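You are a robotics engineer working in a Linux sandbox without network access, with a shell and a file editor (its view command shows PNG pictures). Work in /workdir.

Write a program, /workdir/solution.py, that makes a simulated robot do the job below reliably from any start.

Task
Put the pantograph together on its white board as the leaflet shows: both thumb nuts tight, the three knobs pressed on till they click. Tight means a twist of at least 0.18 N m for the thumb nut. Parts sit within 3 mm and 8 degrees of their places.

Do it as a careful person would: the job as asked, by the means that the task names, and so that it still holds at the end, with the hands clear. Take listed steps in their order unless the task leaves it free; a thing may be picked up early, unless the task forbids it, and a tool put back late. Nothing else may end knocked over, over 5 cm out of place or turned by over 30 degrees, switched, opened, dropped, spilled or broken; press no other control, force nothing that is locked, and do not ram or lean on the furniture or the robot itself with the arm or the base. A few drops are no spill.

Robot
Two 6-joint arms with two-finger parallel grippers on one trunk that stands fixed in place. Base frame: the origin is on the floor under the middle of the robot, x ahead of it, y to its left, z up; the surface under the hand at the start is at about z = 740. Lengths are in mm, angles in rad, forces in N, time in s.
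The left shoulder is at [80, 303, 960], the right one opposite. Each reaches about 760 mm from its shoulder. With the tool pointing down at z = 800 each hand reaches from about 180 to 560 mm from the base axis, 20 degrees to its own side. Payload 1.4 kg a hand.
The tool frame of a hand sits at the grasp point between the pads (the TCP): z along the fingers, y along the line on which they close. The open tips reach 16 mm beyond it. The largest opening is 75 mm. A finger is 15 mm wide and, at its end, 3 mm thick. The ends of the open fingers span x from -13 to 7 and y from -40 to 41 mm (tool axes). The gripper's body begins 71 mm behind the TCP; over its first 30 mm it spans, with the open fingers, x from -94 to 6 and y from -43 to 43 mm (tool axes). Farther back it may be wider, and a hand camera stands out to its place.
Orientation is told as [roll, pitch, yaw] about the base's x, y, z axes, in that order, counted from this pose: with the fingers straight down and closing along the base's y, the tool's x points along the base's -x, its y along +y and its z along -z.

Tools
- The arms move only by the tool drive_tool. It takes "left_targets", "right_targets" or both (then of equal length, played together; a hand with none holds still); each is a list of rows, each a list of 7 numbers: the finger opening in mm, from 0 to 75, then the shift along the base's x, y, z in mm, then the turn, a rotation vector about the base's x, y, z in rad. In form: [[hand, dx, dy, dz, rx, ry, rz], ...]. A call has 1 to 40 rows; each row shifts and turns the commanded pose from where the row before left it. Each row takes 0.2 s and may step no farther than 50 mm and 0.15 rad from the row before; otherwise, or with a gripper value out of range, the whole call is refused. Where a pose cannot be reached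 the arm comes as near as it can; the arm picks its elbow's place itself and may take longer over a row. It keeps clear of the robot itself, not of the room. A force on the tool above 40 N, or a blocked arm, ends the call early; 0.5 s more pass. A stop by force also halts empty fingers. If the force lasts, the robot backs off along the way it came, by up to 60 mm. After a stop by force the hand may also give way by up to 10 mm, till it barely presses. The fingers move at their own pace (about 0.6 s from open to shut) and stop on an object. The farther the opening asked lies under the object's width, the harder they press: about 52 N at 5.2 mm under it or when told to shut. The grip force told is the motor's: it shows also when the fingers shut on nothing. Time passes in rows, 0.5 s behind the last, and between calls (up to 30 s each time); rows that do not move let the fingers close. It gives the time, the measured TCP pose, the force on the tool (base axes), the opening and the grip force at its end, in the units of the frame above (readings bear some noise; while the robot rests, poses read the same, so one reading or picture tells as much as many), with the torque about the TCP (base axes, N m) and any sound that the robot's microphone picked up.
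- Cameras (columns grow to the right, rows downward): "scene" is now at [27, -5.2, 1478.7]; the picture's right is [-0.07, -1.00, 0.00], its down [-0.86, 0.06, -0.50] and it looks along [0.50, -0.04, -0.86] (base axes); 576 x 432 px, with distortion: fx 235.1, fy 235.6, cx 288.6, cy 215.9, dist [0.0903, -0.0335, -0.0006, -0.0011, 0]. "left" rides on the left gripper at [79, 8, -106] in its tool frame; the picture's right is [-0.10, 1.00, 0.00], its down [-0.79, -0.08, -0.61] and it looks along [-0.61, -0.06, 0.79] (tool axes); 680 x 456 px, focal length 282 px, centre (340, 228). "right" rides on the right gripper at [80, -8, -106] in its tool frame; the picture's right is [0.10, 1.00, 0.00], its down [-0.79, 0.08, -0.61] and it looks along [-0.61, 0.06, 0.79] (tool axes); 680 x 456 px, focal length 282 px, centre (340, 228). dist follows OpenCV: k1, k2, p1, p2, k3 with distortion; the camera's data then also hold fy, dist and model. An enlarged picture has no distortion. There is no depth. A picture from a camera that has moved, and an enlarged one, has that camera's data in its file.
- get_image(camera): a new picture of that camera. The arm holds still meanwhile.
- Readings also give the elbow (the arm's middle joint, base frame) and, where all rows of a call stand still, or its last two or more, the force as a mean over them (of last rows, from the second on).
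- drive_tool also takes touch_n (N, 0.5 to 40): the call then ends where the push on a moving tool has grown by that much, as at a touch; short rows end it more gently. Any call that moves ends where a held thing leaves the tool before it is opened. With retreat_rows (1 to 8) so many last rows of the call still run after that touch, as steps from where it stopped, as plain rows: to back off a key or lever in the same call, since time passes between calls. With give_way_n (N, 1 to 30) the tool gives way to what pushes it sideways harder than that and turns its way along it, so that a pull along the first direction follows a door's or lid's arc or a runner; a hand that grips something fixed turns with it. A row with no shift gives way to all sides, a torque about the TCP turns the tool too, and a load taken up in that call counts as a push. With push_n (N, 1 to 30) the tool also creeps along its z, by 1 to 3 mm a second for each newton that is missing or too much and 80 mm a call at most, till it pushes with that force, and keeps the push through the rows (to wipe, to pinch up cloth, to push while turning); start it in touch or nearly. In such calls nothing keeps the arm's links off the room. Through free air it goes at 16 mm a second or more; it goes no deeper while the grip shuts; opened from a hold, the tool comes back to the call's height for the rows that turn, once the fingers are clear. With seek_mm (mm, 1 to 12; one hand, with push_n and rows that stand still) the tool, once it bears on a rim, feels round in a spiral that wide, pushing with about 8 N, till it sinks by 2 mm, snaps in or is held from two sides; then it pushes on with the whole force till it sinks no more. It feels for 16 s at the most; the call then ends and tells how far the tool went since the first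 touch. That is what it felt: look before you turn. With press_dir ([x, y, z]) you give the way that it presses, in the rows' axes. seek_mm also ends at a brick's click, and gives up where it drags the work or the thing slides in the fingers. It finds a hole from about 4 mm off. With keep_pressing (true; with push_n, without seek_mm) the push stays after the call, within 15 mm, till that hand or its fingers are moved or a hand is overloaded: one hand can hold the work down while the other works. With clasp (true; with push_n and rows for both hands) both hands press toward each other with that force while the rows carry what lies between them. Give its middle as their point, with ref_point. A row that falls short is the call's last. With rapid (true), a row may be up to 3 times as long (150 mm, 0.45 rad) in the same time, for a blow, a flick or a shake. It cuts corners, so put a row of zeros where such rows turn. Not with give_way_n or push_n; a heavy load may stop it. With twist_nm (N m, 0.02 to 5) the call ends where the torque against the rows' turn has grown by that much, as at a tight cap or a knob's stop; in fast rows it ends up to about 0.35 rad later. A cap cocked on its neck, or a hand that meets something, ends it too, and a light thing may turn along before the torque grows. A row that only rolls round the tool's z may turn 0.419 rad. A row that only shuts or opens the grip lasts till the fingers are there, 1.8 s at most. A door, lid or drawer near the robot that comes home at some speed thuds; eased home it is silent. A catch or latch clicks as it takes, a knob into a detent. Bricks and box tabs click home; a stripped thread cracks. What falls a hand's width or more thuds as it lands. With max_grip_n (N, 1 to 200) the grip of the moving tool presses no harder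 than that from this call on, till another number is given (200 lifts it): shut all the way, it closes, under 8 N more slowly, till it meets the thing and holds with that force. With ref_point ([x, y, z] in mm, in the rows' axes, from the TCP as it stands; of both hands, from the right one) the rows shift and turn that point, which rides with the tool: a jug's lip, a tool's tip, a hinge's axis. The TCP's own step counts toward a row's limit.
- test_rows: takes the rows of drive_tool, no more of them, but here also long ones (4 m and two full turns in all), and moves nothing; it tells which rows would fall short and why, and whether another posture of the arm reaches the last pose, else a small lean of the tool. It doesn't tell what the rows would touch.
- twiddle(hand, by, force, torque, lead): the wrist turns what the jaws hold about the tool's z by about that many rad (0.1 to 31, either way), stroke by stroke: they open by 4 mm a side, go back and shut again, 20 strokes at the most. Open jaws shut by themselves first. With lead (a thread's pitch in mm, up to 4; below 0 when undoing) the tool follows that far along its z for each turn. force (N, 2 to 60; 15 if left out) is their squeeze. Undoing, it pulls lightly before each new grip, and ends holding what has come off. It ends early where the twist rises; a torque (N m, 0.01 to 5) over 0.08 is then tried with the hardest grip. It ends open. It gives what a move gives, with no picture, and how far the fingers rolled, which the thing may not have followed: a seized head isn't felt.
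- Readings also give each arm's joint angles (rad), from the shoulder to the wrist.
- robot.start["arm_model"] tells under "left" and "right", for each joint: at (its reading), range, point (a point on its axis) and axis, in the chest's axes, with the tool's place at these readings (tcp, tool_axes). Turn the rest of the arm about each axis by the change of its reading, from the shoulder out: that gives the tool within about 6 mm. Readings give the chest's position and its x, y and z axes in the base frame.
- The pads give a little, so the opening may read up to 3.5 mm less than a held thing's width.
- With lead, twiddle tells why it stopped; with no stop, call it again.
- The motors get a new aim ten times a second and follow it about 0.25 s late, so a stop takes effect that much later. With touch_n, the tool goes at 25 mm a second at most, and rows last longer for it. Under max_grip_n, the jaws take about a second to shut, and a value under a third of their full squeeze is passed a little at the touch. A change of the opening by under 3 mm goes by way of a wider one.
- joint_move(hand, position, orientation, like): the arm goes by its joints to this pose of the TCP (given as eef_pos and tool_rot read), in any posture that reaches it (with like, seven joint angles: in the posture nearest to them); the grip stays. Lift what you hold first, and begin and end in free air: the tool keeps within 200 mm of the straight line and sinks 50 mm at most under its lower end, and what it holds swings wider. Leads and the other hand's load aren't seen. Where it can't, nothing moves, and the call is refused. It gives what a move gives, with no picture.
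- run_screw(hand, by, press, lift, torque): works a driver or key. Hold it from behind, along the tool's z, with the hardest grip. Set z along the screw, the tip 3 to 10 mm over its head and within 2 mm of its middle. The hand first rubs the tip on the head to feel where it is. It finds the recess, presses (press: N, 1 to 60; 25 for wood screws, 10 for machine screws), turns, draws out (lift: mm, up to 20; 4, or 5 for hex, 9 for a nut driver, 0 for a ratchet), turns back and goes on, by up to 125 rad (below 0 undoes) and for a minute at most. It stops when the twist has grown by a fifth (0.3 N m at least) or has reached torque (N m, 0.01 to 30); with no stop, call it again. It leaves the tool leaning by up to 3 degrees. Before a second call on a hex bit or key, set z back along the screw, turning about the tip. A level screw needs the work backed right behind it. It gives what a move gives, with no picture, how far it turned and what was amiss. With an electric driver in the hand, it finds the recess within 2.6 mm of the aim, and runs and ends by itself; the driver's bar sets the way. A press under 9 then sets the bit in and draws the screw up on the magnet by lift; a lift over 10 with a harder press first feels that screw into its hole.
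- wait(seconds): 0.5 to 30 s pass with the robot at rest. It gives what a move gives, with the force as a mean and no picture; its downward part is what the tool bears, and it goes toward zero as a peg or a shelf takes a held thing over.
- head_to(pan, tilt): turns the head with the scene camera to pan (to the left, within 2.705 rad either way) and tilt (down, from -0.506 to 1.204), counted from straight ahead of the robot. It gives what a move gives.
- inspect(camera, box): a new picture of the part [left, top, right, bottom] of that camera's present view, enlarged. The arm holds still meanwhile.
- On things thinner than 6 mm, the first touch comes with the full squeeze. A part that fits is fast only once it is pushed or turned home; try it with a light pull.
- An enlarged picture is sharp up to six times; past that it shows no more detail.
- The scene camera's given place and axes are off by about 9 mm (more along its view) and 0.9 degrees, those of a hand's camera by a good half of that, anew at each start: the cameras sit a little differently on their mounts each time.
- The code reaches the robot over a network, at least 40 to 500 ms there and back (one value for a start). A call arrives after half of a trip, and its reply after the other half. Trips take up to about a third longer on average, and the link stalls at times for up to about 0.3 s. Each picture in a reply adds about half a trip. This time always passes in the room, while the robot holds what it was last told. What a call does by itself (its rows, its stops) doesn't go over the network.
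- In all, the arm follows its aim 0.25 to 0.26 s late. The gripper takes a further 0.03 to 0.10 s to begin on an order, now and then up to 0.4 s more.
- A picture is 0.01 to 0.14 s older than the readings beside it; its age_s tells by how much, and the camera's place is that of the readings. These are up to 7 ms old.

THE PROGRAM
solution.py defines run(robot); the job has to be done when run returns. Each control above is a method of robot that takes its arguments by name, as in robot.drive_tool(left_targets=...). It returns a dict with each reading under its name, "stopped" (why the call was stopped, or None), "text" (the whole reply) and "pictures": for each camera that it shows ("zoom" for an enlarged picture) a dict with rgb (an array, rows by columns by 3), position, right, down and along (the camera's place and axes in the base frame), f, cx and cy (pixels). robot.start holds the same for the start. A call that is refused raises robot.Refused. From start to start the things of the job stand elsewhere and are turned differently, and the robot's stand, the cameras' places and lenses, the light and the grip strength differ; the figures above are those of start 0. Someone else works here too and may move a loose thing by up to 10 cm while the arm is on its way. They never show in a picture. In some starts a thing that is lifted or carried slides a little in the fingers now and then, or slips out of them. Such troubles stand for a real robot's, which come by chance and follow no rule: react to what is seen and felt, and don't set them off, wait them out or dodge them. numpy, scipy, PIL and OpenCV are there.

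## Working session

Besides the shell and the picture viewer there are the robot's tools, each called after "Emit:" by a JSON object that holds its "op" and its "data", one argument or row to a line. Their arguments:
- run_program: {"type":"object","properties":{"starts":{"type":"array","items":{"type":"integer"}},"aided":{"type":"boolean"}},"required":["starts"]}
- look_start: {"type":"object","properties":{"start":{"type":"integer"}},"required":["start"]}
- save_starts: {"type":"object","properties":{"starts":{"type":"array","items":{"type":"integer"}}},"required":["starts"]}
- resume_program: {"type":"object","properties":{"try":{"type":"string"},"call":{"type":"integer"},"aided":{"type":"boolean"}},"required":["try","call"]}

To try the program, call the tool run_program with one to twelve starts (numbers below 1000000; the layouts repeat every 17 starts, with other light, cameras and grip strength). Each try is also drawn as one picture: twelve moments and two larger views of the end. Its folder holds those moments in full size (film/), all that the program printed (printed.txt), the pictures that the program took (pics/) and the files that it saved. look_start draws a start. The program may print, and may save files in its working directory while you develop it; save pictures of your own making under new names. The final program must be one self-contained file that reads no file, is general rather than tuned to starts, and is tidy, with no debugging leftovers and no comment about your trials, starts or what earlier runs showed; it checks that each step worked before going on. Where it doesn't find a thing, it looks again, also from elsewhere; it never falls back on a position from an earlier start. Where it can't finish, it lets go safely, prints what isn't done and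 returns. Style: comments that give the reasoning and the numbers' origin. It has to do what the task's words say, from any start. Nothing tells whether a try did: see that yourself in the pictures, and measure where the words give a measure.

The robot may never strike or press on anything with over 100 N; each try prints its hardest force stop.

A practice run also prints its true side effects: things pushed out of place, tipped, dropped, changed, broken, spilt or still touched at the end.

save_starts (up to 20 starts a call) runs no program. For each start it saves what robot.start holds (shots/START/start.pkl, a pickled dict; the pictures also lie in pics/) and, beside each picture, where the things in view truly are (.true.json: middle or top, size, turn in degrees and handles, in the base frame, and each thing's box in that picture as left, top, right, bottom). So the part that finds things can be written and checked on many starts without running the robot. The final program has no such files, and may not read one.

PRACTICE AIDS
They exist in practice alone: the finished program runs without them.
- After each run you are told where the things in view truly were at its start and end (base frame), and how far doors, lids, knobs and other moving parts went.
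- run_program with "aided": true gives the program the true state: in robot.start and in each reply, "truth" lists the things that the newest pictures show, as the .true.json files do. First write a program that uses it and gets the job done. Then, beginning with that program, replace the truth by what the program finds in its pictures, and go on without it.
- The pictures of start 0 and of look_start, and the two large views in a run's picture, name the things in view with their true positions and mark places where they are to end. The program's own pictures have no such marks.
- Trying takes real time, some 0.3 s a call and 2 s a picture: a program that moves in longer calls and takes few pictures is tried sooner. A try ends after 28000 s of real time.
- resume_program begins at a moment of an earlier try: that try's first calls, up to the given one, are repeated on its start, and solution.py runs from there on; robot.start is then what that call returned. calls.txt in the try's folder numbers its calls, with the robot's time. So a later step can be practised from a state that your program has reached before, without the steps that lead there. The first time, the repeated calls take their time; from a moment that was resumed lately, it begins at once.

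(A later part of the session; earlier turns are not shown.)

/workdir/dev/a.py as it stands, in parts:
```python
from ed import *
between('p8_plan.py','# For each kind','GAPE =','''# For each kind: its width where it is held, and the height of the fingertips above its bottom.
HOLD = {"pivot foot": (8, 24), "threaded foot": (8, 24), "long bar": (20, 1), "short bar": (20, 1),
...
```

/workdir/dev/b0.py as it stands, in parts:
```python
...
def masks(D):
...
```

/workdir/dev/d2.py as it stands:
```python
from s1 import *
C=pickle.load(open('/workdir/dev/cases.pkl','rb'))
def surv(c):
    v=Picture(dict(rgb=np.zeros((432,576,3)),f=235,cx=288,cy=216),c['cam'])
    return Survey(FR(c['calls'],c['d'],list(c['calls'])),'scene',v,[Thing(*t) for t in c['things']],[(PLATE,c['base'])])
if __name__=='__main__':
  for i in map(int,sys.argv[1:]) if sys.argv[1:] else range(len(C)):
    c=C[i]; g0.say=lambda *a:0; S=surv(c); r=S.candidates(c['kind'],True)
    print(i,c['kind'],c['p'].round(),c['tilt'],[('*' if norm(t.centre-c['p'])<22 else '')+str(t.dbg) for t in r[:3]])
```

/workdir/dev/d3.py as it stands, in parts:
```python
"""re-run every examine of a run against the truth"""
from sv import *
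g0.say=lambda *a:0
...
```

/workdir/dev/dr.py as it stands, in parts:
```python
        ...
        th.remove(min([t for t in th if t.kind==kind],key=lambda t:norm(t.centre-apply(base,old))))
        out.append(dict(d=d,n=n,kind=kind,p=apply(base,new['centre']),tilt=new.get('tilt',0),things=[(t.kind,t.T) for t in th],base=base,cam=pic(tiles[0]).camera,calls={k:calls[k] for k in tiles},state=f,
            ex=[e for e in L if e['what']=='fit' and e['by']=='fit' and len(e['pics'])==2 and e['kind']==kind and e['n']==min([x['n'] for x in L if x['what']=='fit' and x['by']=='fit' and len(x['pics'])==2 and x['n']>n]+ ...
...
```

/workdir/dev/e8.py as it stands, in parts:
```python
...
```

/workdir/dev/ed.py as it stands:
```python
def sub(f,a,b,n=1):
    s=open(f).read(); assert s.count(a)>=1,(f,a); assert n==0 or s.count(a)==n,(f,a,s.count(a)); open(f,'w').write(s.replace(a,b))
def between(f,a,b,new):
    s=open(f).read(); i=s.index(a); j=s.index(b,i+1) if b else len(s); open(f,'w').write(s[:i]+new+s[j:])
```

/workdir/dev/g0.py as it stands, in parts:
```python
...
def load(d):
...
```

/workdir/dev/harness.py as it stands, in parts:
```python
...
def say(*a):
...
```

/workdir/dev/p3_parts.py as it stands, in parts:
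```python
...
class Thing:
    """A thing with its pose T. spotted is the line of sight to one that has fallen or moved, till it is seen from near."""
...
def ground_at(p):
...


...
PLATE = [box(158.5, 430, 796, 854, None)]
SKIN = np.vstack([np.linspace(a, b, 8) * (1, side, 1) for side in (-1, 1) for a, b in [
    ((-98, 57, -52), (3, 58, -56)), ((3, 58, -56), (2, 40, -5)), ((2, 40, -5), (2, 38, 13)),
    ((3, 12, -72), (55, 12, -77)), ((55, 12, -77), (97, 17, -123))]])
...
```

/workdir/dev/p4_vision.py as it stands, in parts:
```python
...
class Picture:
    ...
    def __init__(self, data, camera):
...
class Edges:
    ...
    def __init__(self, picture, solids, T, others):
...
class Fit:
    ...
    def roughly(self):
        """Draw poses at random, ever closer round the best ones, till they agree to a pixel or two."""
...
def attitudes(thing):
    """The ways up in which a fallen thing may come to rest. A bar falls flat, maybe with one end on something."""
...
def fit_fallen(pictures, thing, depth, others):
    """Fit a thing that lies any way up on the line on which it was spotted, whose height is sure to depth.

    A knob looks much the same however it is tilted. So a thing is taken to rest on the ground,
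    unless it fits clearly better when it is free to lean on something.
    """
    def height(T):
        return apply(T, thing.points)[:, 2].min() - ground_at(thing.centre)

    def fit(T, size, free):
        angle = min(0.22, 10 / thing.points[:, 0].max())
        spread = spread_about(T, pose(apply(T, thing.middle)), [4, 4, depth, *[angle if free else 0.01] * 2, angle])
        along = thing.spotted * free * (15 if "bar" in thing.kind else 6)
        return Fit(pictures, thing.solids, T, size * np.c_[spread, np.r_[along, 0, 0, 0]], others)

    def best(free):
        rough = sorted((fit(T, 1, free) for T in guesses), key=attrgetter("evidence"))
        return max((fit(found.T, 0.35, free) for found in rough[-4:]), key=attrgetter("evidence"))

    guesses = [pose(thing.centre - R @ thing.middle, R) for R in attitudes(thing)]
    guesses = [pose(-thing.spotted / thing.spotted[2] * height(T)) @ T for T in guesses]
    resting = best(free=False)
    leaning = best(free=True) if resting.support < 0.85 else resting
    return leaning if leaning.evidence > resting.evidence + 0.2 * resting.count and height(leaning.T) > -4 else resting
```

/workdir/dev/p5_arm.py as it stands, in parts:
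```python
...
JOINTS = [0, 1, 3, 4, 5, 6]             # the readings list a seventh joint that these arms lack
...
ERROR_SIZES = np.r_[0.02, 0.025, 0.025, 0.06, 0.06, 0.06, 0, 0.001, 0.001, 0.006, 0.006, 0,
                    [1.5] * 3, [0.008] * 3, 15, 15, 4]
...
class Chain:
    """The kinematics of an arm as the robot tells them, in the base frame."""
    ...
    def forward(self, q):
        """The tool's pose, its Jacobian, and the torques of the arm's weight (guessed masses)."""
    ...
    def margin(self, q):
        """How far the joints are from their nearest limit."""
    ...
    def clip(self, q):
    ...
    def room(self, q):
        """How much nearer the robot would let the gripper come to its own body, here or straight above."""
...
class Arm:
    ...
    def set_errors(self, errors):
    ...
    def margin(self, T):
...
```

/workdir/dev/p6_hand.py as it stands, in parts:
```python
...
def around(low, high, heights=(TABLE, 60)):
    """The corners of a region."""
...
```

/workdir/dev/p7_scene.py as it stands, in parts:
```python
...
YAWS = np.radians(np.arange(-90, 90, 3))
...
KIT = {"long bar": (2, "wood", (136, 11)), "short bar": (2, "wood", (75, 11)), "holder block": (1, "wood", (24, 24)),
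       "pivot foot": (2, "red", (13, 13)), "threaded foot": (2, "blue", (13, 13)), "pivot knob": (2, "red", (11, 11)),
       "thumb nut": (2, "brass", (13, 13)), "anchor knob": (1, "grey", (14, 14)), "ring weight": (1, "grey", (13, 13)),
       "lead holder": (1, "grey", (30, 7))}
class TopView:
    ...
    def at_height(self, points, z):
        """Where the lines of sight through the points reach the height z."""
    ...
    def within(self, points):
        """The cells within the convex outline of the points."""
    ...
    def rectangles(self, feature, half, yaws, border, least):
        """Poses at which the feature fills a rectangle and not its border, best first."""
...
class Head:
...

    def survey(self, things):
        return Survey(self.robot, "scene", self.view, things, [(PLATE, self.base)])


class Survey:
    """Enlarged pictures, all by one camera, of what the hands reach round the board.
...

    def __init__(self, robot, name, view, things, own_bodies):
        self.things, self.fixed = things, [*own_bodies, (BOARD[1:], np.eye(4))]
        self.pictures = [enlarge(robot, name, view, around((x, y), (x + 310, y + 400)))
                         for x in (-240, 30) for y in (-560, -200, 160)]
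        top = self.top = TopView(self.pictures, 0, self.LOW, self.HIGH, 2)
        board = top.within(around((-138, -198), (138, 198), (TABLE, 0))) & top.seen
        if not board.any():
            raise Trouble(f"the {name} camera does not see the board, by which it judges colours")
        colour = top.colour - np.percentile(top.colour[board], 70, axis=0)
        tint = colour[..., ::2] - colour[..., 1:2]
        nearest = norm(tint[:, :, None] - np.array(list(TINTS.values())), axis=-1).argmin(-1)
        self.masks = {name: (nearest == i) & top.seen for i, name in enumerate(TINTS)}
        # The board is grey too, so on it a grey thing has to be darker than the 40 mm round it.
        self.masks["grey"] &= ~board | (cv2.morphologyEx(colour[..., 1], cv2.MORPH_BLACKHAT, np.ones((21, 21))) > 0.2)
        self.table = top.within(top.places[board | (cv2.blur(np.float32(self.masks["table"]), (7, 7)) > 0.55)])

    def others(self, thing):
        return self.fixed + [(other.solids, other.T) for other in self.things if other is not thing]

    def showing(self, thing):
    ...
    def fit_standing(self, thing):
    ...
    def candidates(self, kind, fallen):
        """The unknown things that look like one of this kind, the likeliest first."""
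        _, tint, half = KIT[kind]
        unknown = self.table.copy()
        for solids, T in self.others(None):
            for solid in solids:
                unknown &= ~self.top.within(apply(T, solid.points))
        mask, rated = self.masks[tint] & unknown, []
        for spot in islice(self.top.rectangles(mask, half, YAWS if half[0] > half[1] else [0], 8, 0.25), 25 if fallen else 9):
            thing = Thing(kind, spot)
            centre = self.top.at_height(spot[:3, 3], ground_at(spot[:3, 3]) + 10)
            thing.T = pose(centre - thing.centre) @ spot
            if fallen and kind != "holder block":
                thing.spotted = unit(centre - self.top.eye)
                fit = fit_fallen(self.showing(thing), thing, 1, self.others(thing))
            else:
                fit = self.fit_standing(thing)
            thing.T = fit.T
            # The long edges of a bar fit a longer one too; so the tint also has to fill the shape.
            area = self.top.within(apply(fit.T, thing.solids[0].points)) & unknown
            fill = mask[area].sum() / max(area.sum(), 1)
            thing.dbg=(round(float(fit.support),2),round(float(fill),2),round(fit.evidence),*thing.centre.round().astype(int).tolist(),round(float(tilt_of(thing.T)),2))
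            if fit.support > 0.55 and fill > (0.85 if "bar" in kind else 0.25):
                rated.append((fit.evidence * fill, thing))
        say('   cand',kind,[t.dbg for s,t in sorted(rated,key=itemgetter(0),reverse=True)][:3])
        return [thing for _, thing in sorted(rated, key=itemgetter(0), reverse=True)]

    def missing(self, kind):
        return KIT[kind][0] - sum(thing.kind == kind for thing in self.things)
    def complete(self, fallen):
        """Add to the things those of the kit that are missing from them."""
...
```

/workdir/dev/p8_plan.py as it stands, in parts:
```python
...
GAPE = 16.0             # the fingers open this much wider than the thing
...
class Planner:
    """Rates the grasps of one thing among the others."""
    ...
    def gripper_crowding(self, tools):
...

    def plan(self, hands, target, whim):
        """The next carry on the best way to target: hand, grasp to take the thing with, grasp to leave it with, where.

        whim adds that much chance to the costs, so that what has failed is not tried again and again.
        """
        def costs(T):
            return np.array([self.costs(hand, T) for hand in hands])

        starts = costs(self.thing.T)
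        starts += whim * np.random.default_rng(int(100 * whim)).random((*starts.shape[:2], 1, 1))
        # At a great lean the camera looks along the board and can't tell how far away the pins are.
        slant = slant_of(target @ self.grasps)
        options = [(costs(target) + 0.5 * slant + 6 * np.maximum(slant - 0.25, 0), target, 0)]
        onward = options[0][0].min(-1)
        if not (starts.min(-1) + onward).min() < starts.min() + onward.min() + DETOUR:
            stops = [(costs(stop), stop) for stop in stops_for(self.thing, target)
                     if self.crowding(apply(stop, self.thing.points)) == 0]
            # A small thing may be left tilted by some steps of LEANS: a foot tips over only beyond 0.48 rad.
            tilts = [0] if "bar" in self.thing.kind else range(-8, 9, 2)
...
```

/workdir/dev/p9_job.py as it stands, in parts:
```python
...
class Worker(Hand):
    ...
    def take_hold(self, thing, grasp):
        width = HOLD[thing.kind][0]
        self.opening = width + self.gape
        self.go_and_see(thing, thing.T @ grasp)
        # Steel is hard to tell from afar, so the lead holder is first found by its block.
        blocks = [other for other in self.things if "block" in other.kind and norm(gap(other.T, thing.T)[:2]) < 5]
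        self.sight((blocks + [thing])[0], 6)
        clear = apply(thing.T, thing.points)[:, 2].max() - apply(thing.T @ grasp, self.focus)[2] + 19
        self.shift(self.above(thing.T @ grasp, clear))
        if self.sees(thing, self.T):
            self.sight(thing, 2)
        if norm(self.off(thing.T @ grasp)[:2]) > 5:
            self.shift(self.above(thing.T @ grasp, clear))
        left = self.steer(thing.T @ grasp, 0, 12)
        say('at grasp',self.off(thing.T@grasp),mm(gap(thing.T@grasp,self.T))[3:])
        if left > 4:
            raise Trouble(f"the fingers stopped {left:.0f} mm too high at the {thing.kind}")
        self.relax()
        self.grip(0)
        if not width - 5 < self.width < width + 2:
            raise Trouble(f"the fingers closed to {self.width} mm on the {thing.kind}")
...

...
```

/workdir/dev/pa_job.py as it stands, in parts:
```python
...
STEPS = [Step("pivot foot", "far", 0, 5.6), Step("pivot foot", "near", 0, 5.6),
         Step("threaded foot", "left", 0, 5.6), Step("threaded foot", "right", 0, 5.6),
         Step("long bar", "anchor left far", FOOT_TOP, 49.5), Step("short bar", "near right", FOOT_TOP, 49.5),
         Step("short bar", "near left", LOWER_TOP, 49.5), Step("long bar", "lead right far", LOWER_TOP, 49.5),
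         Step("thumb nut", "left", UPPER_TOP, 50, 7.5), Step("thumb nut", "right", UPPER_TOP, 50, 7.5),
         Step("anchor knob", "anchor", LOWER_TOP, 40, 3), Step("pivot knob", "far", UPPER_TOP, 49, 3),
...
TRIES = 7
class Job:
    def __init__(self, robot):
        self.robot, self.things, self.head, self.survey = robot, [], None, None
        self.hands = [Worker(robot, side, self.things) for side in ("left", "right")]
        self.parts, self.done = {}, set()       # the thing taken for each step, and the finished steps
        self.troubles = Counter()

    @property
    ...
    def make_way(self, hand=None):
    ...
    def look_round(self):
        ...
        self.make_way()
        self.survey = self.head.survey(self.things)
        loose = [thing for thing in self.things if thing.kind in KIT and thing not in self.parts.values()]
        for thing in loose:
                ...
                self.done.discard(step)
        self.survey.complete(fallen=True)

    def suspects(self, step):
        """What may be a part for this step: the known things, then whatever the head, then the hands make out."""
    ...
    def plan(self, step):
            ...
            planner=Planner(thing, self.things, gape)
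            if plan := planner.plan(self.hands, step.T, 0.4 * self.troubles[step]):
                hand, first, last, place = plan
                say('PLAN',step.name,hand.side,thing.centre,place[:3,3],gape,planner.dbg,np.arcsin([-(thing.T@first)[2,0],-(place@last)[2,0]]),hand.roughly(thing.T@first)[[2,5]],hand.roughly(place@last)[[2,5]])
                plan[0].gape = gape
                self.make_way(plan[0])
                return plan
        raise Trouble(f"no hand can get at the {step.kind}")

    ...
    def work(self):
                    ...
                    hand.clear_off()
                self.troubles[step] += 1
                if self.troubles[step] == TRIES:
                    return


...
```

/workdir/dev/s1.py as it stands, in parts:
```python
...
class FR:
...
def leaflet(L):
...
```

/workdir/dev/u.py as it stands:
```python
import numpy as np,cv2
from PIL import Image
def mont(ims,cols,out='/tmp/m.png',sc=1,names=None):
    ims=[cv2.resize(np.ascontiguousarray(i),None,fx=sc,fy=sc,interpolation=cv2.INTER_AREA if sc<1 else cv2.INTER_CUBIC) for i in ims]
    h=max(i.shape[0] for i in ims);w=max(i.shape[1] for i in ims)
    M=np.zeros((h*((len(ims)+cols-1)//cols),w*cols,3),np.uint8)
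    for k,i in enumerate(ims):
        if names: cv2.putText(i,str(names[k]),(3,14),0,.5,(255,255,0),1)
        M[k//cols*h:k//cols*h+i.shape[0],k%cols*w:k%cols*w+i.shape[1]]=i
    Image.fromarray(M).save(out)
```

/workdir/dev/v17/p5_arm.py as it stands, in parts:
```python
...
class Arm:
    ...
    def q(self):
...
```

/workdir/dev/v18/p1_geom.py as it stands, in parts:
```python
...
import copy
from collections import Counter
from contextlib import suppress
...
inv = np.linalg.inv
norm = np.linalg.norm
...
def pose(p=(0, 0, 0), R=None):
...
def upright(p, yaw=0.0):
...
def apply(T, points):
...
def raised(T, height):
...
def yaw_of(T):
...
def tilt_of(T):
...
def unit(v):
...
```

```bash
cd /workdir/dev; python3 - <<'E'
from ed import *
sub('p4_vision.py','''    def height(T):
        return apply(T, thing.points)[:, 2].min() - ground_at(thing.centre)

''','')
between('p4_vision.py','    guesses = [pose(thing.centre - R @ thing.middle',None,'''    def lowest(T):
        return apply(T, thing.points)[:, 2].min()

    grounds = {ground_at(thing.centre * scale) for scale in (0.9, 1.1)}        # near the board's edge there are two
    guesses = [pose(thing.centre - R @ thing.middle, R) for R in attitudes(thing)]
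    guesses = [pose(thing.spotted / thing.spotted[2] * (z - lowest(T))) @ T for T in guesses for z in grounds]
    resting = best(free=False)
    leaning = best(free=True) if resting.support < 0.85 else resting
    leans = leaning.evidence > resting.evidence + 0.2 * resting.count and lowest(leaning.T) > min(grounds) - 4
    return leaning if leans else resting


''')
sub('p7_scene.py','''    def survey(self, things):
        return Survey(self.robot, "scene", self.view, things, [(PLATE, self.base)])
''','''    def survey(self, things, earlier=None):
        return Survey(self.robot, "scene", self.view, things, [(PLATE, self.base)], earlier)
''')
sub('p7_scene.py','def __init__(self, robot, name, view, things, own_bodies):','def __init__(self, robot, name, view, things, own_bodies, earlier=None):')
sub('p7_scene.py','''> 0.55)])

    def others''','''> 0.55)])
        change = top.colour - (earlier or self).top.colour
        self.changed = norm(change - cv2.blur(change, (41, 41)), axis=-1) > 0.2     # the blur takes the exposure out

    def others''')
between('p7_scene.py','        mask, rated = self.masks[tint] & unknown, []',"        say('   cand'",'''        mask, rated = self.masks[tint] & unknown, []
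        spots = self.top.rectangles(mask * (1 + self.changed), half, YAWS if half[0] > half[1] else [0], 8, 0.25)
        for spot in islice(spots, 14 if fallen else 9):
            thing = Thing(kind, spot)
            centre = self.top.at_height(spot[:3, 3], ground_at(spot[:3, 3]) + 10)
            thing.T = pose(centre - thing.centre) @ spot
            if fallen and kind != "holder block":
                thing.spotted = unit(centre - self.top.eye)
                fit = fit_fallen(self.showing(thing), thing, 1, self.others(thing))
            else:
                fit = self.fit_standing(thing)
            thing.T = fit.T
            # The long edges of a bar fit a longer one too; so the tint also has to fill the shape.
            # Shiny steel fits poorly from afar; it is enough if it has newly appeared.
            area = self.top.within(apply(fit.T, thing.solids[0].points)) & unknown
            fill, news = ((cells & area).sum() / max(area.sum(), 1) for cells in (mask, mask & self.changed))
            belief = fit.support + 0.3 * news
            thing.dbg=(round(float(fit.support),2),round(float(fill),2),round(float(news),2),round(fit.count*(belief-.5)*fill),*thing.centre.round().astype(int).tolist(),round(float(tilt_of(thing.T)),2))
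            if belief > 0.55 and fill > (0.85 if "bar" in kind else 0.25):
                rated.append((fit.count * (belief - 0.5) * fill, thing))
''')
sub('pa_job.py','''        self.robot, self.things, self.head, self.survey = robot, [], None, None
''','''        self.robot, self.things, self.head = robot, [], None
        self.survey = self.orderly = None       # the last survey, and the last one in which nothing was amiss
''')
sub('pa_job.py','self.survey = self.head.survey(self.things)','self.survey = self.head.survey(self.things, self.orderly)')
sub('pa_job.py','''        self.survey.complete(fallen=True)
''','''        if not any(map(self.survey.missing, KIT)):
            self.orderly = self.survey
        self.survey.complete(fallen=True)
''')
sub('p9_job.py','if left > 4:','if left > 6.5:')
sub('dr.py','calls={k:calls[k] for k in tiles},','calls={k:calls[k] for k in tiles},before={k:calls[k] for k in [k for k in ns if k<n][-6:]},')
sub('d2.py','[(PLATE,c[\'base\'])])',"[(PLATE,c['base'])],Survey(FR(c['before'],c['d'],list(c['before'])),'scene',v,[],[]))")
E
python3 dr.py 19 >/dev/null; (python3 d2.py 2 13 17 9 > /tmp/a.txt 2>&1 & python3 d2.py 10 4 7 12 19 23 24 25 20 > /tmp/b.txt 2>&1; wait); cat /tmp/a.txt /tmp/b.txt | sed 's/  */ /g'
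```

```text
2 lead holder [-154. -218. -6.] 90 ['*(0.5, 0.82, 0.59, 34, -155, -214, -6, 1.57)']
13 lead holder [-109. -209. -6.] 90 []
17 lead holder [ 100. -233. -6.] 90 []
9 anchor knob [-66. 53. 9.] 0 ['*(0.94, 0.91, 0.91, 126, -73, 63, 8, 0.01)', '(0.66, 0.71, 0.0, 22, 41, 352, 0, 2.1)', '(0.63, 0.61, 0.0, 16, 130, 430, -1, 0.96)']
10 anchor knob [ 44. 151. 9.] 180 ['*(0.92, 0.97, 0.96, 164, 38, 161, 8, 3.14)', '(0.8, 0.91, 0.0, 33, -24, 93, 13, 1.2)', '(0.64, 0.72, 0.0, 11, -89, -164, 14, 1.57)']
4 short bar [-53. 59. 54.] 0 ['(0.87, 0.87, 0.87, 158, -35, 44, 55, 0.03)', '(0.87, 0.87, 0.87, 158, -36, 44, 56, 0.03)', '(0.5, 0.86, 0.86, 40, -39, 25, 5, 0.0)']
7 long bar [18. 3. 34.] 0 ['*(0.9, 0.9, 0.9, 323, 19, 13, 21, 0.08)']
12 long bar [ -4. 176. 23.] 10 ['(0.87, 0.92, 0.91, 698, 15, 162, 20, 0.13)', '(0.69, 0.95, 0.95, 398, 149, 186, 8, 0.12)', '(0.58, 0.9, 0.89, 193, 186, 198, -9, 0.01)']
19 long bar [ 19. 163. 4.] 0 ['*(0.97, 0.89, 0.88, 735, 16, 169, 5, 0.0)']
23 short bar [-62. 85. 4.] 0 ['*(1.0, 0.87, 0.87, 164, -64, 70, 5, 0.0)']
24 long bar [ 19. 335. 2.] 180 ['*(0.61, 0.93, 0.93, 217, 22, 325, -11, 0.05)']
25 pivot knob [134. -96. 9.] 0 ['(0.91, 0.69, 0.69, 67, 141, -114, -5, 0.0)']
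20 pivot knob [101. -44. 9.] 0 ['*(0.86, 0.81, 0.81, 55, 97, -37, 10, 1.57)']
```

```bash
cd /workdir/dev; python3 - <<'E'
from ed import *
between('p7_scene.py','            thing.T = fit.T\n            # The long',"        say('   cand'",'''            # The long edges of a bar fit a longer one too; so the tint also has to fill the shape.
            area = self.top.within(apply(fit.T, thing.solids[0].points)) & unknown
            fill = mask[area].sum() / max(area.sum(), 1)
            news = (mask & self.changed)[self.top.within(apply(spot, around(np.negative(half), half, [0])))].mean()
            if fit.support > 0.55 and fill > (0.85 if "bar" in kind else 0.25):
                thing.T = fit.T
                rated.append((fit.evidence * fill + 100 * news, thing))
            elif news > 0.4 and thing.spotted is not None:      # shiny steel fits poorly from afar
                rated.append((100 * news, thing))
            thing.dbg=(round(float(fit.support),2),round(float(fill),2),round(float(news),2),round(fit.evidence),*thing.centre.round().astype(int).tolist(),round(float(tilt_of(thing.T)),2))
''')
E
(python3 d2.py 2 13 17 > /tmp/a.txt 2>&1 & python3 d2.py 10 4 24 > /tmp/b.txt 2>&1; wait); cat /tmp/a.txt /tmp/b.txt | sed 's/  */ /g'; ./lg 19 21 493 580 "  st \|confirm\|align\|seat\|aside\|stroke\|NOT IN\|STATE\|check" | cut -c1-170; ./lg 19 32 80 150 "  st \|confirm\|align\|seat\|aside\|stroke\|NOT IN\|STATE\|check" | cut -c1-170; ./lg 19 21 480 493 | cut -c1-170
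```

```text
2 lead holder [-154. -218. -6.] 90 ['*(0.5, 0.82, 0.48, 0, -159, -211, -4, 0.0)']
13 lead holder [-109. -209. -6.] 90 ['(0.44, 0.38, 0.49, -28, -93, -226, -4, 0.0)']
17 lead holder [ 100. -233. -6.] 90 ['*(0.4, 0.28, 0.5, -45, 85, -231, -4, 0.0)']
10 anchor knob [ 44. 151. 9.] 180 ['*(0.92, 0.97, 0.9, 200, 38, 161, 8, 3.14)', '(0.8, 0.91, 0.0, 74, -24, 93, 13, 1.2)', '(0.64, 0.72, 0.0, 31, -89, -164, 14, 1.57)']
4 short bar [-53. 59. 54.] 0 ['(0.87, 0.87, 0.7, 214, -35, 44, 55, 0.03)', '(0.87, 0.87, 0.31, 214, -36, 44, 56, 0.03)', '(0.32, 0.58, 0.41, -80, -75, -2, 10, 0.0)']
24 long bar [ 19. 335. 2.] 180 ['*(0.61, 0.93, 0.91, 128, 22, 325, -11, 0.05)', '(0.77, 0.7, 0.45, 197, -119, 279, -4, 0.0)', '(0.41, 0.47, 0.44, -101, 163, 368, -4, 0.0)']
[493] TROUBLE the thumb nut has slipped out of the fingers
[494] STOP stopped in row 1 (right hand): the held thing left the tool; the commanded pose is now the measured one
[509] cand thumb nut [(0.84, 0.69, 157, 251, -269, -5, 0.12)]
[513] examine thumb nut 0.85 468 [ 249.1 -267.5 -4.3] 0.01
[513] TROUBLE no hand can get at the thumb nut
[529] cand thumb nut [(0.88, 0.71, 175, 260, -273, -16, 0.13)]
[533] examine thumb nut 0.85 468 [ 249.2 -267.6 -4. ] 0.01
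[533] TROUBLE no hand can get at the thumb nut
[549] cand thumb nut [(0.84, 0.69, 157, 251, -269, -6, 0.12)]
[553] examine thumb nut 0.85 468 [ 248.9 -267.7 -3.7] 0.01
[553] PLAN thumb nut (left) right [ 248.9 -267.7 -3.7] [ 105. -160. -4.2] 16.0 (3.1, 0.78, -4) [0.8 0.6] [ 1.2 -0.8] [ 2. -0.]
[556] sight thumb nut 0.87 466 [-0.8 -2.9 -2.3] -0.01
[559] sight thumb nut 0.87 464 [-0.1 -0.1 -0.2] 0.01
[560] st [ 1.3 0.9 14.8] [-0.4 19.9 -2.4 5. -2. -5.7] 21
[561] st [2.6 0.1 4.6] [-1.4 18.5 -0.5 6.2 2.9 -5.7] 21
[562] st [0.1 0.1 1.2] [-0.5 17.9 -2.8 10.9 7.5 -4.5] 21
[563] st [ 0.9 -1.1 -0.7] [ 0.9 15.8 -0.7 -1.5 6.1 -4.5] 21
[563] at grasp [ 0.9 -1.1 -0.7] [ 4. -4.2 -1. ]
[570] st [ 0.1 -0.1 6.4] [ 1.2 14.2 1.2 -5.9 6.1 5.6] 16
[571] st [0.5 0.3 2.6] [ 0.4 18.9 -1.5 -2.8 5.7 4.9] 16
[572] st [2. 1. 2.6] [-0. 24.6 0.4 -2.8 5.5 4.5] 16
[573] st [ 2. -0. 2.2] [ 2.4 30.2 -1.2 9.9 8.9 6.5] 16
[573] set down 2.2
[576] PLAN thumb nut (left) right [ 105.3 -160. 5.9] [ 6.4 77.8 38. ] 16.0 (0.4, 0.18, 0) [0.2 0.2] [ 1.4 -0. ] [ 0.9 -0.2]
[579] sight thumb nut 0.83 464 [-0.5 -0.8 4.5] 0.04
[80] DROP pivot foot [ 72. -313.1 80.9]
[81] TROUBLE test drop
[91] forget threaded foot [ 151.8 -346. -4. ]
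[97] cand pivot foot [(0.87, 0.82, 149, 198, -345, -7, 1.63)]
[97] cand threaded foot [(0.79, 0.75, 132, 162, -359, -5, 0.01)]
[101] examine pivot foot 0.8 368 [ 195.9 -341. -6.2] 1.74
[101] TROUBLE no hand can get at the pivot foot
[111] forget threaded foot [ 162. -358.8 -4.7]
[120] cand pivot foot [(0.83, 0.8, 135, 197, -345, -7, 1.63)]
[120] cand threaded foot [(0.79, 0.77, 132, 162, -359, -4, 0.03)]
[124] examine pivot foot 0.79 360 [ 195.8 -340.8 -5.4] 1.72
[124] TROUBLE no hand can get at the pivot foot
[134] forget threaded foot [ 161.7 -358.7 -4.4]
[141] cand pivot foot [(0.85, 0.79, 143, 197, -345, -7, 1.62)]
[141] cand threaded foot [(0.82, 0.79, 118, 160, -358, -3, 1.88)]
[145] examine pivot foot 0.72 373 [ 196. -340.6 -5.7] 1.69
[480] STATE 8
[480] PLAN thumb nut (left) right [ 251.5 -268.9 -4. ] [105. 80. -4.2] 16.0 (2.6, 0.74, -4) [0.7 0.6] [ 1.1 -0.8] [1.3 0. ]
[483] sight thumb nut 0.86 466 [-2.2 -2.1 -2.5] -0.17
[486] sight thumb nut 0.88 464 [-0.3 0.2 0.1] -0.0
[487] st [ 1.3 -0.3 13.4] [ 0.6 20.1 -6.5 3.2 1.4 4.3] 20
[488] st [ 1.5 -0.7 4.5] [ 1.4 18.2 -2.2 -2.3 2.4 6.5] 20
[489] st [-0.5 0.8 0.8] [ 0.9 16.8 -2.5 -3.9 -0.8 8.1] 20
[490] st [-0. 0.7 -0.3] [-0.1 16.6 0.1 -7.6 4.6 7.2] 20
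[490] at grasp [-0. 0.7 -0.3] [ 6.7 -1. 1.4]
[493] TROUBLE the thumb nut has slipped out of the fingers
```

```bash
cd /workdir; ls shots; ls shots/1 shots/1/pics; python3 -c "
import json
for t in json.load(open('shots/4/pics/000_scene.true.json')): print(t if 'leaf' in t['name'] or 'board' in t['name'] or 'rest' in t['name'] or 'long' in t['name'] else (t['name'],t.get('centre'),t.get('yaw')))
" 2>&1 | cut -c1-250 | head -40
```

```text
0
1
10
11
12
13
14
15
16
2
3
4
5
6
7
8
9
shots/1:
pics
start.pkl

shots/1/pics:
000_left.json
000_left.png
000_left.true.json
000_right.json
000_right.png
000_right.true.json
000_scene.json
000_scene.png
000_scene.true.json
Traceback (most recent call last):
  File "<string>", line 3, in <module>
    for t in json.load(open('shots/4/pics/000_scene.true.json')): print(t if 'leaf' in t['name'] or 'board' in t['name'] or 'rest' in t['name'] or 'long' in t['name'] else (t['name'],t.get('centre'),t.get('yaw')))
                                                                                       ~^^^^^^^^
TypeError: string indices must be integers, not 'str'
```

Emit:
{"op": "save_starts", "data": {
  "starts": [18,35,52,21,38,55,19,22,23,26,29,33,34,37,41,42,44,45,47,49]
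}}

```text
shots/18: start.pkl, pics/000_scene.true.json, pics/000_right.true.json, pics/000_left.true.json
shots/35: start.pkl, pics/000_scene.true.json, pics/000_right.true.json, pics/000_left.true.json
shots/52: start.pkl, pics/000_scene.true.json, pics/000_right.true.json, pics/000_left.true.json
shots/21: start.pkl, pics/000_scene.true.json, pics/000_right.true.json, pics/000_left.true.json
shots/38: start.pkl, pics/000_scene.true.json, pics/000_right.true.json, pics/000_left.true.json
shots/55: start.pkl, pics/000_scene.true.json, pics/000_right.true.json, pics/000_left.true.json
shots/19: start.pkl, pics/000_scene.true.json, pics/000_right.true.json, pics/000_left.true.json
shots/22: start.pkl, pics/000_scene.true.json, pics/000_right.true.json, pics/000_left.true.json
shots/23: start.pkl, pics/000_scene.true.json, pics/000_right.true.json, pics/000_left.true.json
shots/26: start.pkl, pics/000_scene.true.json, pics/000_right.true.json, pics/000_left.true.json
shots/29: start.pkl, pics/000_scene.true.json, pics/000_right.true.json, pics/000_left.true.json
shots/33: start.pkl, pics/000_scene.true.json, pics/000_right.true.json, pics/000_left.true.json
shots/34: start.pkl, pics/000_scene.true.json, pics/000_right.true.json, pics/000_left.true.json
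shots/37: start.pkl, pics/000_scene.true.json, pics/000_right.true.json, pics/000_left.true.json
shots/41: start.pkl, pics/000_scene.true.json, pics/000_right.true.json, pics/000_left.true.json
shots/42: start.pkl, pics/000_scene.true.json, pics/000_right.true.json, pics/000_left.true.json
shots/44: start.pkl, pics/000_scene.true.json, pics/000_right.true.json, pics/000_left.true.json
shots/45: start.pkl, pics/000_scene.true.json, pics/000_right.true.json, pics/000_left.true.json
shots/47: start.pkl, pics/000_scene.true.json, pics/000_right.true.json, pics/000_left.true.json
shots/49: start.pkl, pics/000_scene.true.json, pics/000_right.true.json, pics/000_left.true.json
```

```bash
cd /workdir; python3 -c "
import json,pickle
for s in (4,21,38,1,18,35):
    d=json.load(open(f'shots/{s}/pics/000_scene.true.json')); k=[k for k in d if isinstance(d[k],list)][0]; st=pickle.load(open(f'shots/{s}/start.pkl','rb'))
    print(s,st['arm_model']['right']['point'][0],st['arm_model']['left']['point'][0],[(t['name'][:12],[int(v) for v in t.get('centre',t.get('top'))[:2]],t.get('yaw')) for t in d[k] if any(x in t['name'] for x in('board','nut','leaf','rest','pivot knob'))])
print([t['name'] for t in d[k]]); print([t for t in d[k] if 'leaf' in t['name']])
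" 2>&1 | cut -c1-600
```

```text
4 [60.0, -300.0, -40.9] [60.0, 300.0, -40.9] [('thumb nut', [647, -278], 121.0), ('thumb nut', [316, -369], 105.0), ('pivot knob', [548, -362], 133.0), ('pivot knob', [354, -483], 169.0), ('bar rest', [485, 339], -92.0)]
21 [60.0, -300.0, -40.9] [60.0, 300.0, -40.9] [('thumb nut', [647, -278], 121.0), ('thumb nut', [316, -369], 105.0), ('pivot knob', [548, -362], 133.0), ('pivot knob', [354, -483], 169.0), ('bar rest', [485, 339], -92.0)]
38 [60.0, -300.0, -40.9] [60.0, 300.0, -40.9] [('thumb nut', [647, -278], 121.0), ('thumb nut', [316, -369], 105.0), ('pivot knob', [548, -362], 133.0), ('pivot knob', [354, -483], 169.0), ('bar rest', [485, 339], -92.0)]
1 [60.0, -300.0, -40.9] [60.0, 300.0, -40.9] [('thumb nut', [391, -421], -76.0), ('thumb nut', [675, -288], -118.0), ('pivot knob', [666, -1], 150.0), ('pivot knob', [481, -287], -30.0), ('bar rest', [463, 402], -86.0)]
18 [60.0, -300.0, -40.9] [60.0, 300.0, -40.9] [('thumb nut', [391, -421], -76.0), ('thumb nut', [675, -288], -118.0), ('pivot knob', [666, -1], 150.0), ('pivot knob', [481, -287], -30.0), ('bar rest', [463, 402], -86.0)]
35 [60.0, -300.0, -40.9] [60.0, 300.0, -40.9] [('thumb nut', [391, -421], -76.0), ('thumb nut', [675, -288], -118.0), ('pivot knob', [666, -1], 150.0), ('pivot knob', [481, -287], -30.0)]
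['threaded foot', 'threaded foot', 'pivot foot', 'pivot foot', 'long bar', 'short bar', 'long bar', 'short bar', 'lead holder', 'ring weight', 'thumb nut', 'thumb nut', 'pivot knob', 'pivot knob', 'anchor knob', 'holder block']
[]
```

```bash
cd /workdir/dev; cat > mk_lay.py <<'E'
from s1 import *
g0.say=lambda *a:0
import json
LAY={};ERR=[]
for d in sorted(glob.glob('/workdir/runs/01[789]*')):
    st=int(d.split('start')[-1]); f=sorted(glob.glob(d+'/state0*'),key=lambda f:(len(f),f))
    if not f: continue
    s=pickle.load(open(f[0],'rb')); things=[(k,T) for k,T,*_ in s['things']]
    if '017' in d: things=[('leaflet',leaflet(load(d)).T)]+[t for t in things if t[0]!='leaflet']
    tr=json.load(open(f'/workdir/shots/{st%17}/pics/000_scene.true.json')); tr=[v for v in tr.values() if isinstance(v,list)][0]
    B=s['hands'][0]['told_base']; A=[];Bp=[]
    for k,T in things[1:]:
        c=[t['centre'] for t in tr if t['name']==k]
        if c:
            x=min(c,key=lambda x:norm(apply(B,x)[:2]-T[:2,3]))
            if norm(apply(B,x)[:2]-T[:2,3])<45: A.append(x[:2]);Bp.append(T[:2,3])
    A=np.array(A);Bp=np.array(Bp);a=A-A.mean(0);b=Bp-Bp.mean(0); yaw=np.arctan2((a[:,0]*b[:,1]-a[:,1]*b[:,0]).sum(),(a*b).sum())
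    TB=upright([0,0,-754],yaw); TB[:2,3]=Bp.mean(0)-TB[:2,:2]@A.mean(0)
    off=[apply(inv(TB)@pose(h['errors'][18:]*ERROR_SIZES[18:])@h['told_base'],[60,y,919])-[60,y,919] for h,y in zip(s['hands'],(300,-300))]
    ERR+=[h['errors'] for h in s['hands']]
    print(d[-11:],len(things),off[0].round(),off[1].round(),'leaf',things[0][1][:2,3].round(),round(yaw_of(things[0][1]),2))
    LAY[st%17]=dict(things=things,base=TB,start=s['start'],mounts=[h['mount'] for h in s['hands']])
print(sorted(LAY)); pickle.dump((LAY,ERR),open('lay.pkl','wb'))
E
python3 mk_lay.py | sed 's/  */ /g'
```

```text
/017_start0 17 [10. -2. 0.] [15. -3. -1.] leaf [211. 11.] -0.07
/017_start1 17 [13. 3. -1.] [-15. -6. 0.] leaf [231. 2.] -0.13
017_start10 17 [1. 1. 3.] [-9. 5. 1.] leaf [206. 73.] -0.03
017_start11 17 [-3. 2. 2.] [-3. -1. 3.] leaf [230. 92.] -0.08
017_start12 17 [2. 5. 2.] [-9. 0. 2.] leaf [195. 32.] -0.17
017_start14 17 [ 3. -1. 0.] [-4. -1. 0.] leaf [215. 53.] 0.09
017_start16 17 [-7. -1. 2.] [7. 0. 0.] leaf [225. 94.] -0.18
/017_start5 17 [-19. 2. 2.] [-1. 4. 0.] leaf [219. 77.] -0.02
/017_start6 17 [-5. 1. 1.] [-4. 3. -0.] leaf [238. -4.] 0.19
/017_start7 16 [7. 1. 0.] [-27. 4. 3.] leaf [179. 82.] 0.08
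/017_start8 17 [16. 6. 2.] [10. -0. -1.] leaf [181. 50.] 0.06
/017_start9 15 [-3. -1. 1.] [-7. -3. 1.] leaf [168. 93.] 0.01
/018_start2 17 [3. 1. 1.] [-5. -3. 1.] leaf [238. 20.] -0.03
/018_start9 17 [-5. -1. 0.] [-7. -3. 2.] leaf [167. 93.] 0.01
019_start17 17 [ 8. -2. 2.] [14. -3. -1.] leaf [210. 11.] -0.07
019_start20 17 [2. 2. 1.] [ 7. -1. 0.] leaf [189. 31.] -0.03
019_start21 17 [-5. 1. 2.] [8. 3. 0.] leaf [187. -10.] -0.0
019_start24 17 [ 7. 1. -2.] [-28. 5. 3.] leaf [179. 81.] 0.08
019_start25 17 [16. 7. 0.] [12. 1. -1.] leaf [181. 50.] 0.06
019_start27 17 [2. 1. 1.] [-9. 6. 0.] leaf [206. 73.] -0.03
019_start28 17 [-3. 1. 2.] [-2. -2. 4.] leaf [230. 92.] -0.08
019_start30 17 [-4. 2. -1.] [-1. 3. 1.] leaf [216. -17.] -0.27
019_start31 17 [ 3. -0. -1.] [-4. -1. 0.] leaf [214. 53.] 0.09
019_start32 17 [-3. 3. 2.] [5. 1. 1.] leaf [226. -42.] 0.11
[0, 1, 2, 3, 4, 5, 6, 7, 8, 9, 10, 11, 12, 13, 14, 15, 16]
```

```bash
cd /workdir/dev; sed -i "s/mounts=\[h/off=off,mounts=[h/" mk_lay.py; python3 mk_lay.py >/dev/null; cat > mc.py <<'E'
from g0 import *
import g0,time
g0.say=lambda *a:0
LAY,ERR=pickle.load(open('lay.pkl','rb'))
class R: pass
def job_of(lay,rng,sd=4):
    l=LAY[lay]; r=R(); r.start=l['start']; j=Job(r); j.make_way=lambda *a:0
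    j.things+=[Thing(k,pose(rng.normal(size=3)*[1,1,0]*(3 if k=='leaflet' else 1))@T) for k,T in l['things']]
    for h,m,o in zip(j.hands,l['mounts'],l['off']):
        h.told_base=l['base']@pose(o+rng.normal(size=3)*[sd,sd,1]); h.mount=m; e=ERR[rng.integers(len(ERR))].copy(); e[18:]=0; h.set_errors(e)
    return j
def route(j,th,T):
    out=[]; T0=th.T
    for _ in range(6):
        for gape in (GAPE,GAPE/2):
            P=Planner(th,j.things,gape); p=P.plan(j.hands,T,[])
            if p: break
        else: out.append('NONE'); break
        h,a,b,pl=p
        out.append(f"{P.dbg[0] if not out else ''}{h.side[0]}{-np.arcsin((th.T@a)[2,0]):+.1f}{-np.arcsin((pl@b)[2,0]):+.1f}"+('g' if gape<GAPE else '')+('L' if tilt_of(pl)>1 else ''))
        if pl is T: break
        th.T=pl
    th.T=T0; return '>'.join(out)
def advance(j,step):
    th=j.parts[step]=next(j.suspects(step)); return th
if __name__=='__main__':
  for lay in range(int(sys.argv[1]),17,2):
    for rep in range(int(sys.argv[2])):
        j=job_of(lay,np.random.default_rng(lay*100+rep)); out=[]
        for i,step in enumerate(STEPS):
            th=advance(j,step); r=route(j,th,step.T)
            if 'N' in r or float(r[:3])>3.2 or 'g' in r: out.append(f'{i}@{th.centre[:2].round().astype(int)}:{r}')
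            th.T=step.T
        if out: print(lay,*out,flush=True)
E
python3 - <<'E'
from ed import *
sub('p8_plan.py','def plan(self, hands, target, whim):','def plan(self, hands, target, failed):')
sub('p8_plan.py','whim adds that much chance to the costs, so that what has failed is not tried again and again.','failed lists the hands and tool poses with which it went wrong before; the more often, the dearer they are.')
sub('p8_plan.py','''        starts += whim * np.random.default_rng(int(100 * whim)).random((*starts.shape[:2], 1, 1))
''','''        turns = (self.thing.T @ self.grasps)[..., :3, :3]
        for hand, cost in zip(hands, starts):
            cost += 0.3 * sum(norm(turns - T[:3, :3], axis=(-2, -1)) < 0.5 for other, T in failed if other is hand) ** 2
''')
sub('pa_job.py','planner.plan(self.hands, step.T, 0.4 * self.troubles[step])','planner.plan(self.hands, step.T, self.failed[step])')
sub('pa_job.py','''                plan[0].gape = gape
                self.make_way(plan[0])
''','''                hand.gape, self.attempt = gape, (hand, thing.T @ first)
                self.make_way(hand)
''')
sub('pa_job.py','''        self.troubles = Counter()
''','''        self.attempt = (None, None)             # the hand and the tool's pose of the last grasp,
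        self.failed = defaultdict(list)         # and those with which each step has failed
''')
sub('pa_job.py','''                self.troubles[step] += 1
                if self.troubles[step] == TRIES:
''','''                self.failed[step].append(self.attempt)
                if len(self.failed[step]) == TRIES:
''')
sub('p1_geom.py','import Counter','import defaultdict')
E
sed -i 's/^from sv import \*/from sv import *\nfrom collections import Counter/' d3.py
time (python3 mc.py 0 3 > /tmp/a.txt 2>&1 & python3 mc.py 1 3 > /tmp/b.txt 2>&1; wait); cat /tmp/a.txt /tmp/b.txt | sed 's/  */ /g'
```

```text
0 7@[ 45 401]:3.7l+0.1+0.1>r+0.2+0.2
0 7@[ 44 402]:3.7l+0.1+0.1>r+0.2+0.2
0 7@[ 43 403]:3.7l+0.3+0.3>r+0.2+0.2
8 14@[-135 -483]:3.9r-0.5-0.5>r+0.2+0.2
8 14@[-134 -483]:NONE
8 14@[-136 -483]:4.1r-0.6-0.6>r+0.2+0.2
10 14@[ 272 -353]:3.6r+0.9+0.9>r+0.2+0.2
10 14@[ 271 -355]:3.5r+0.9+0.9>r+0.3+0.3
10 14@[ 270 -355]:3.6r+0.9+0.9>r+0.3+0.3
16 14@[ 228 -191]:3.3r+0.8+0.8>r+0.2+0.2
16 14@[ 230 -191]:3.3r+0.8+0.8>r+0.2+0.2
16 14@[ 230 -192]:3.3r+0.8+0.8>r+0.2+0.2
1 7@[-35 388]:4.1l+0.3+0.3>r+0.5+0.5 11@[169 -42]:NONE
1 7@[-34 389]:4.2l+0.2+0.2>r+0.6+0.6 11@[170 -41]:NONE
1 7@[-36 389]:4.4l+0.3+0.3>r+0.6+0.6 11@[170 -41]:NONE
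3 12@[-107 -353]:4.7r-0.6-0.6>r+0.2+0.2
9 12@[-143 -343]:NONE
11 2@[-159 -328]:NONE
11 2@[-159 -328]:NONE
real	2m48.511s
user	5m20.157s
sys	0m11.508s
```

```bash
cd /workdir/dev; grep -h "PLAN" ../runs/019_start28/log.txt | grep "\-159\|\-158\|-160\. *-32" | sed 's/  */ /g'; grep -h "PLAN pivot knob" ../runs/018_start9/log.txt | sed 's/  */ /g'; cat > t.py <<'E'
from mc import *
for lay,i in[(8,14),(9,12),(11,2),(3,12),(1,11),(10,14),(16,14),(4,8)]:
    j=job_of(lay,np.random.default_rng(0),0)
    for step in STEPS[:i]: advance(j,step).T=step.T
    th=advance(j,STEPS[i]); P=Planner(th,j.things); print(lay,i,th.kind,apply(inv(j.hands[1].base),th.centre).round())
    for h in j.hands:
        tools=th.T@P.grasps; able=P.possible&(tools[...,2,2]<-.3)&(abs(tools[...,2,1])<.35); tools=tools[able]; q=h.roughly(tools)
        ok=(np.minimum(h.chain.margin(q),h.margin(raised(tools,45)))>.02)&(abs(q[:,5])<1.9); tools,q=tools[ok],q[ok]
        if not len(q): continue
        cr=P.gripper_crowding(tools); room=np.array([h.chain.room(x) for x in q]); lean=-np.arcsin(tools[:,2,0])
        print('  ',h.side,len(q),'free',(cr<9).sum(),'room',(room>7).sum(),'both',((cr<9)&(room>7)).sum(),'minlean',abs(lean).min().round(2))
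        o=np.argsort(-room+1000*(cr>9))[:40:13]
        if room.min()<20: print('     ',[tuple(np.round([room[k],lean[k],q[k,5],q[k,2],cr[k]],2).tolist()) for k in o])
E
python3 t.py
```

```text
[105 246s] PLAN pivot foot (far) left [ 7.1 -158.3 11. ] [ 6. 160. 0.] 16.0 (2.6, -0.66, 0) [ 0.9 -0.7] [ 2.1 -0.7] [ 1.8 -0.9]
[215 416s] PLAN threaded foot (left) right [-158.9 -328. -4. ] [ 6. -160. 0.] 16.0 (2.5, -0.58, 0) [-0.6 -0.6] [2.2 0.2] [ 1.1 -0.7]
[1000 1734s] PLAN anchor knob (anchor) left [ 7.6 -159.8 9. ] [-88. 155.6 29. ] 16.0 (0.4, 0.06, 0) [0.1 0.1] [ 1. -0.8] [ 2.4 -0.4]
[1134 1605s] PLAN pivot knob (far) right [ 56.2 -258. -5.3] [100.8 0. 38. ] (0.0, 0.22, 0) [0.2 0.2] [2. 0.] [1.1 0.1]
[1183 1668s] PLAN pivot knob (near) right [-142.1 -344.7 -5.1] [ 6. -160. 0.] (2.5, -0.5, 0) [-0.5 -0.5] [2.2 0.1] [1.2 0.1]
[1203 1705s] PLAN pivot knob (near) right [ 6.4 -160.3 9. ] [-88. 0. 38.] (0.1, 0.22, 0) [0.2 0.2] [2.1 0. ] [1.9 0. ]
8 14 ring weight [ 199. -542.  745.]
   right 1213 free 865 room 81 both 31 minlean 0.02
      [(22.39, -0.62, -0.63, 1.71, 0.0), (15.68, -0.5, -0.82, 1.92, 0.0), (9.47, -0.54, -0.94, 2.01, 0.0), (5.69, -0.38, -1.04, 2.11, 0.0)]
9 12 pivot knob [ 212. -351.  746.]
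   left 97 free 12 room 0 both 0 minlean 0.78
      [(-11.0, 0.78, -0.01, 0.62, 0.0), (-0.04, 1.22, -0.4, 0.86, inf), (-11.0, 0.94, -0.13, 0.99, inf), (-11.0, 1.02, -0.12, 1.12, inf)]
   right 1248 free 678 room 205 both 7 minlean 0.02
      [(8.53, -0.66, 0.14, 2.03, 1.95), (3.93, -0.5, 0.26, 2.21, 0.0), (1.81, -0.58, -0.68, 2.42, 0.0), (0.2, -0.26, -0.79, 2.58, 0.0)]
11 2 threaded foot [ 189. -236.  745.]
   left 371 free 261 room 0 both 0 minlean 0.34
      [(-8.18, -0.38, 1.78, 0.69, 0.0), (-8.74, -0.7, 1.72, 0.79, 0.0), (-11.0, 0.38, -0.48, 0.82, 0.0), (-11.0, 1.02, 0.6, 1.65, 0.0)]
   right 1001 free 907 room 0 both 0 minlean 0.02
      [(4.67, -0.86, 0.16, 1.98, 0.0), (3.89, -0.86, 0.11, 1.95, 0.0), (1.06, -0.34, 0.3, 2.43, 0.0), (-2.26, -0.3, 0.42, 2.49, 0.0)]
3 12 pivot knob [ 233. -361.  748.]
   left 70 free 2 room 15 both 0 minlean 0.9
      [(-11.0, 0.9, 0.23, 0.64, 0.0), (11.75, 1.06, -0.25, 0.86, inf), (4.97, 0.9, -0.17, 0.64, inf), (-11.0, 1.06, 0.31, 0.86, inf)]
   right 1247 free 457 room 430 both 14 minlean 0.02
      [(17.43, -0.66, -0.8, 2.39, 1.95), (7.29, -0.22, -1.14, 2.64, 1.95), (2.58, -0.02, -1.31, 2.7, 1.95), (-0.11, 0.1, -1.42, 2.72, 1.95)]
1 11 pivot knob [681.   5. 748.]
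   left 104 free 0 room 104 both 0 minlean 0.78
   right 64 free 0 room 64 both 0 minlean 0.9
10 14 ring weight [ 726. -319.  744.]
   right 105 free 21 room 105 both 21 minlean 0.78
16 14 ring weight [ 669. -100.  744.]
   left 5 free 0 room 5 both 0 minlean 1.22
   right 147 free 31 room 147 both 31 minlean 0.66
4 8 thumb nut [ 639. -282.  747.]
   right 275 free 6 room 275 both 6 minlean 0.42grep: warning: stray \ before -
```

```bash
cd /workdir/dev; grep -n "test_rows" e8.py e3.py | cut -c1-220; cat > t.py <<'E'
from g0 import *
# room of the commanded poses that the robot did / did not accept
out=[]
for d in sorted(glob.glob('/workdir/runs/01[89]*')):
    L=load(d); ch={s:Chain(L[0]['start'],s) for s in('left','right')}; lo=[]
    for e in L:
        if e['what']=='call' and e['name']=='drive_tool':
            s='left' if 'left_targets' in e['args'] else 'right'; r=e['r']
            if r[s+'_eef_pos'][0]>340: continue
            q=np.array(r[s+'_joint angles'])[JOINTS]; P=apply(ch[s].forward(q)[0],SKIN); D=norm(P-P.clip(PLATE[0].points.min(0),PLATE[0].points.max(0)),axis=1)-11
            lo.append((round(D.min()),e['n'],'body' in r['text'],SKIN[D.argmin()].round().astype(int).tolist(),round(r[s+'_width'])))
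    print(d[-2:],sorted(lo)[:3])
E
python3 t.py
```

```text
e8.py:11:        r=robot.test_rows(right_targets=[[float(v) for v in x] for x in rows])
e3.py:33:        print(x,lean,R.k.ik(T,R.qc),robot.test_rows(right_targets=[[75]+list(T[:3,3]-R.cmd[:3,3])+list(logr(T[:3,:3]@R.cmd[:3,:3].T))])['text'][:250])
t2 [(43, 967, False, [97, 17, -123], 42), (43, 968, False, [97, 17, -123], 42), (43, 969, False, [97, 17, -123], 42)]
t9 [(12, 1187, False, [2, -40, -2], 36), (12, 1195, False, [2, -40, -2], 19), (13, 96, False, [2, 38, 13], 23)]
17 [(-5, 1178, True, [-98, 57, -52], 32), (-5, 1179, False, [-98, 57, -52], 32), (-5, 1180, False, [-98, 57, -52], 32)]
20 [(24, 111, False, [3, 58, -56], 7), (25, 112, False, [3, 58, -56], 7), (26, 110, False, [3, 58, -56], 7)]
21 [(8, 1005, False, [97, -17, -123], 43), (8, 1007, False, [97, -17, -123], 43), (8, 1009, False, [97, -17, -123], 43)]
24 [(17, 277, False, [3, -58, -56], 24), (18, 278, False, [3, -58, -56], 24), (18, 697, False, [3, 58, -56], 43)]
25 [(-1, 370, True, [97, -17, -123], 24), (-1, 371, False, [97, -17, -123], 24), (-1, 372, False, [97, -17, -123], 24)]
27 [(51, 903, False, [97, 17, -123], 18), (53, 901, False, [97, 17, -123], 18), (54, 904, False, [97, 17, -123], 18)]
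28 [(10, 222, False, [2, 38, 13], 24), (11, 219, False, [2, 38, 13], 24), (12, 223, False, [2, 38, 13], 24)]
30 [(-1, 154, False, [97, 17, -123], 24), (0, 102, True, [97, 17, -123], 24), (0, 103, False, [97, 17, -123], 24)]
31 [(7, 95, False, [2, -38, 13], 24), (7, 98, False, [2, -38, 10], 24), (8, 99, False, [2, -40, -2], 24)]
32 [(122, 105, False, [2, 38, 13], 74), (123, 159, False, [2, 38, 13], 74), (123, 179, False, [2, 38, 13], 74)]
```

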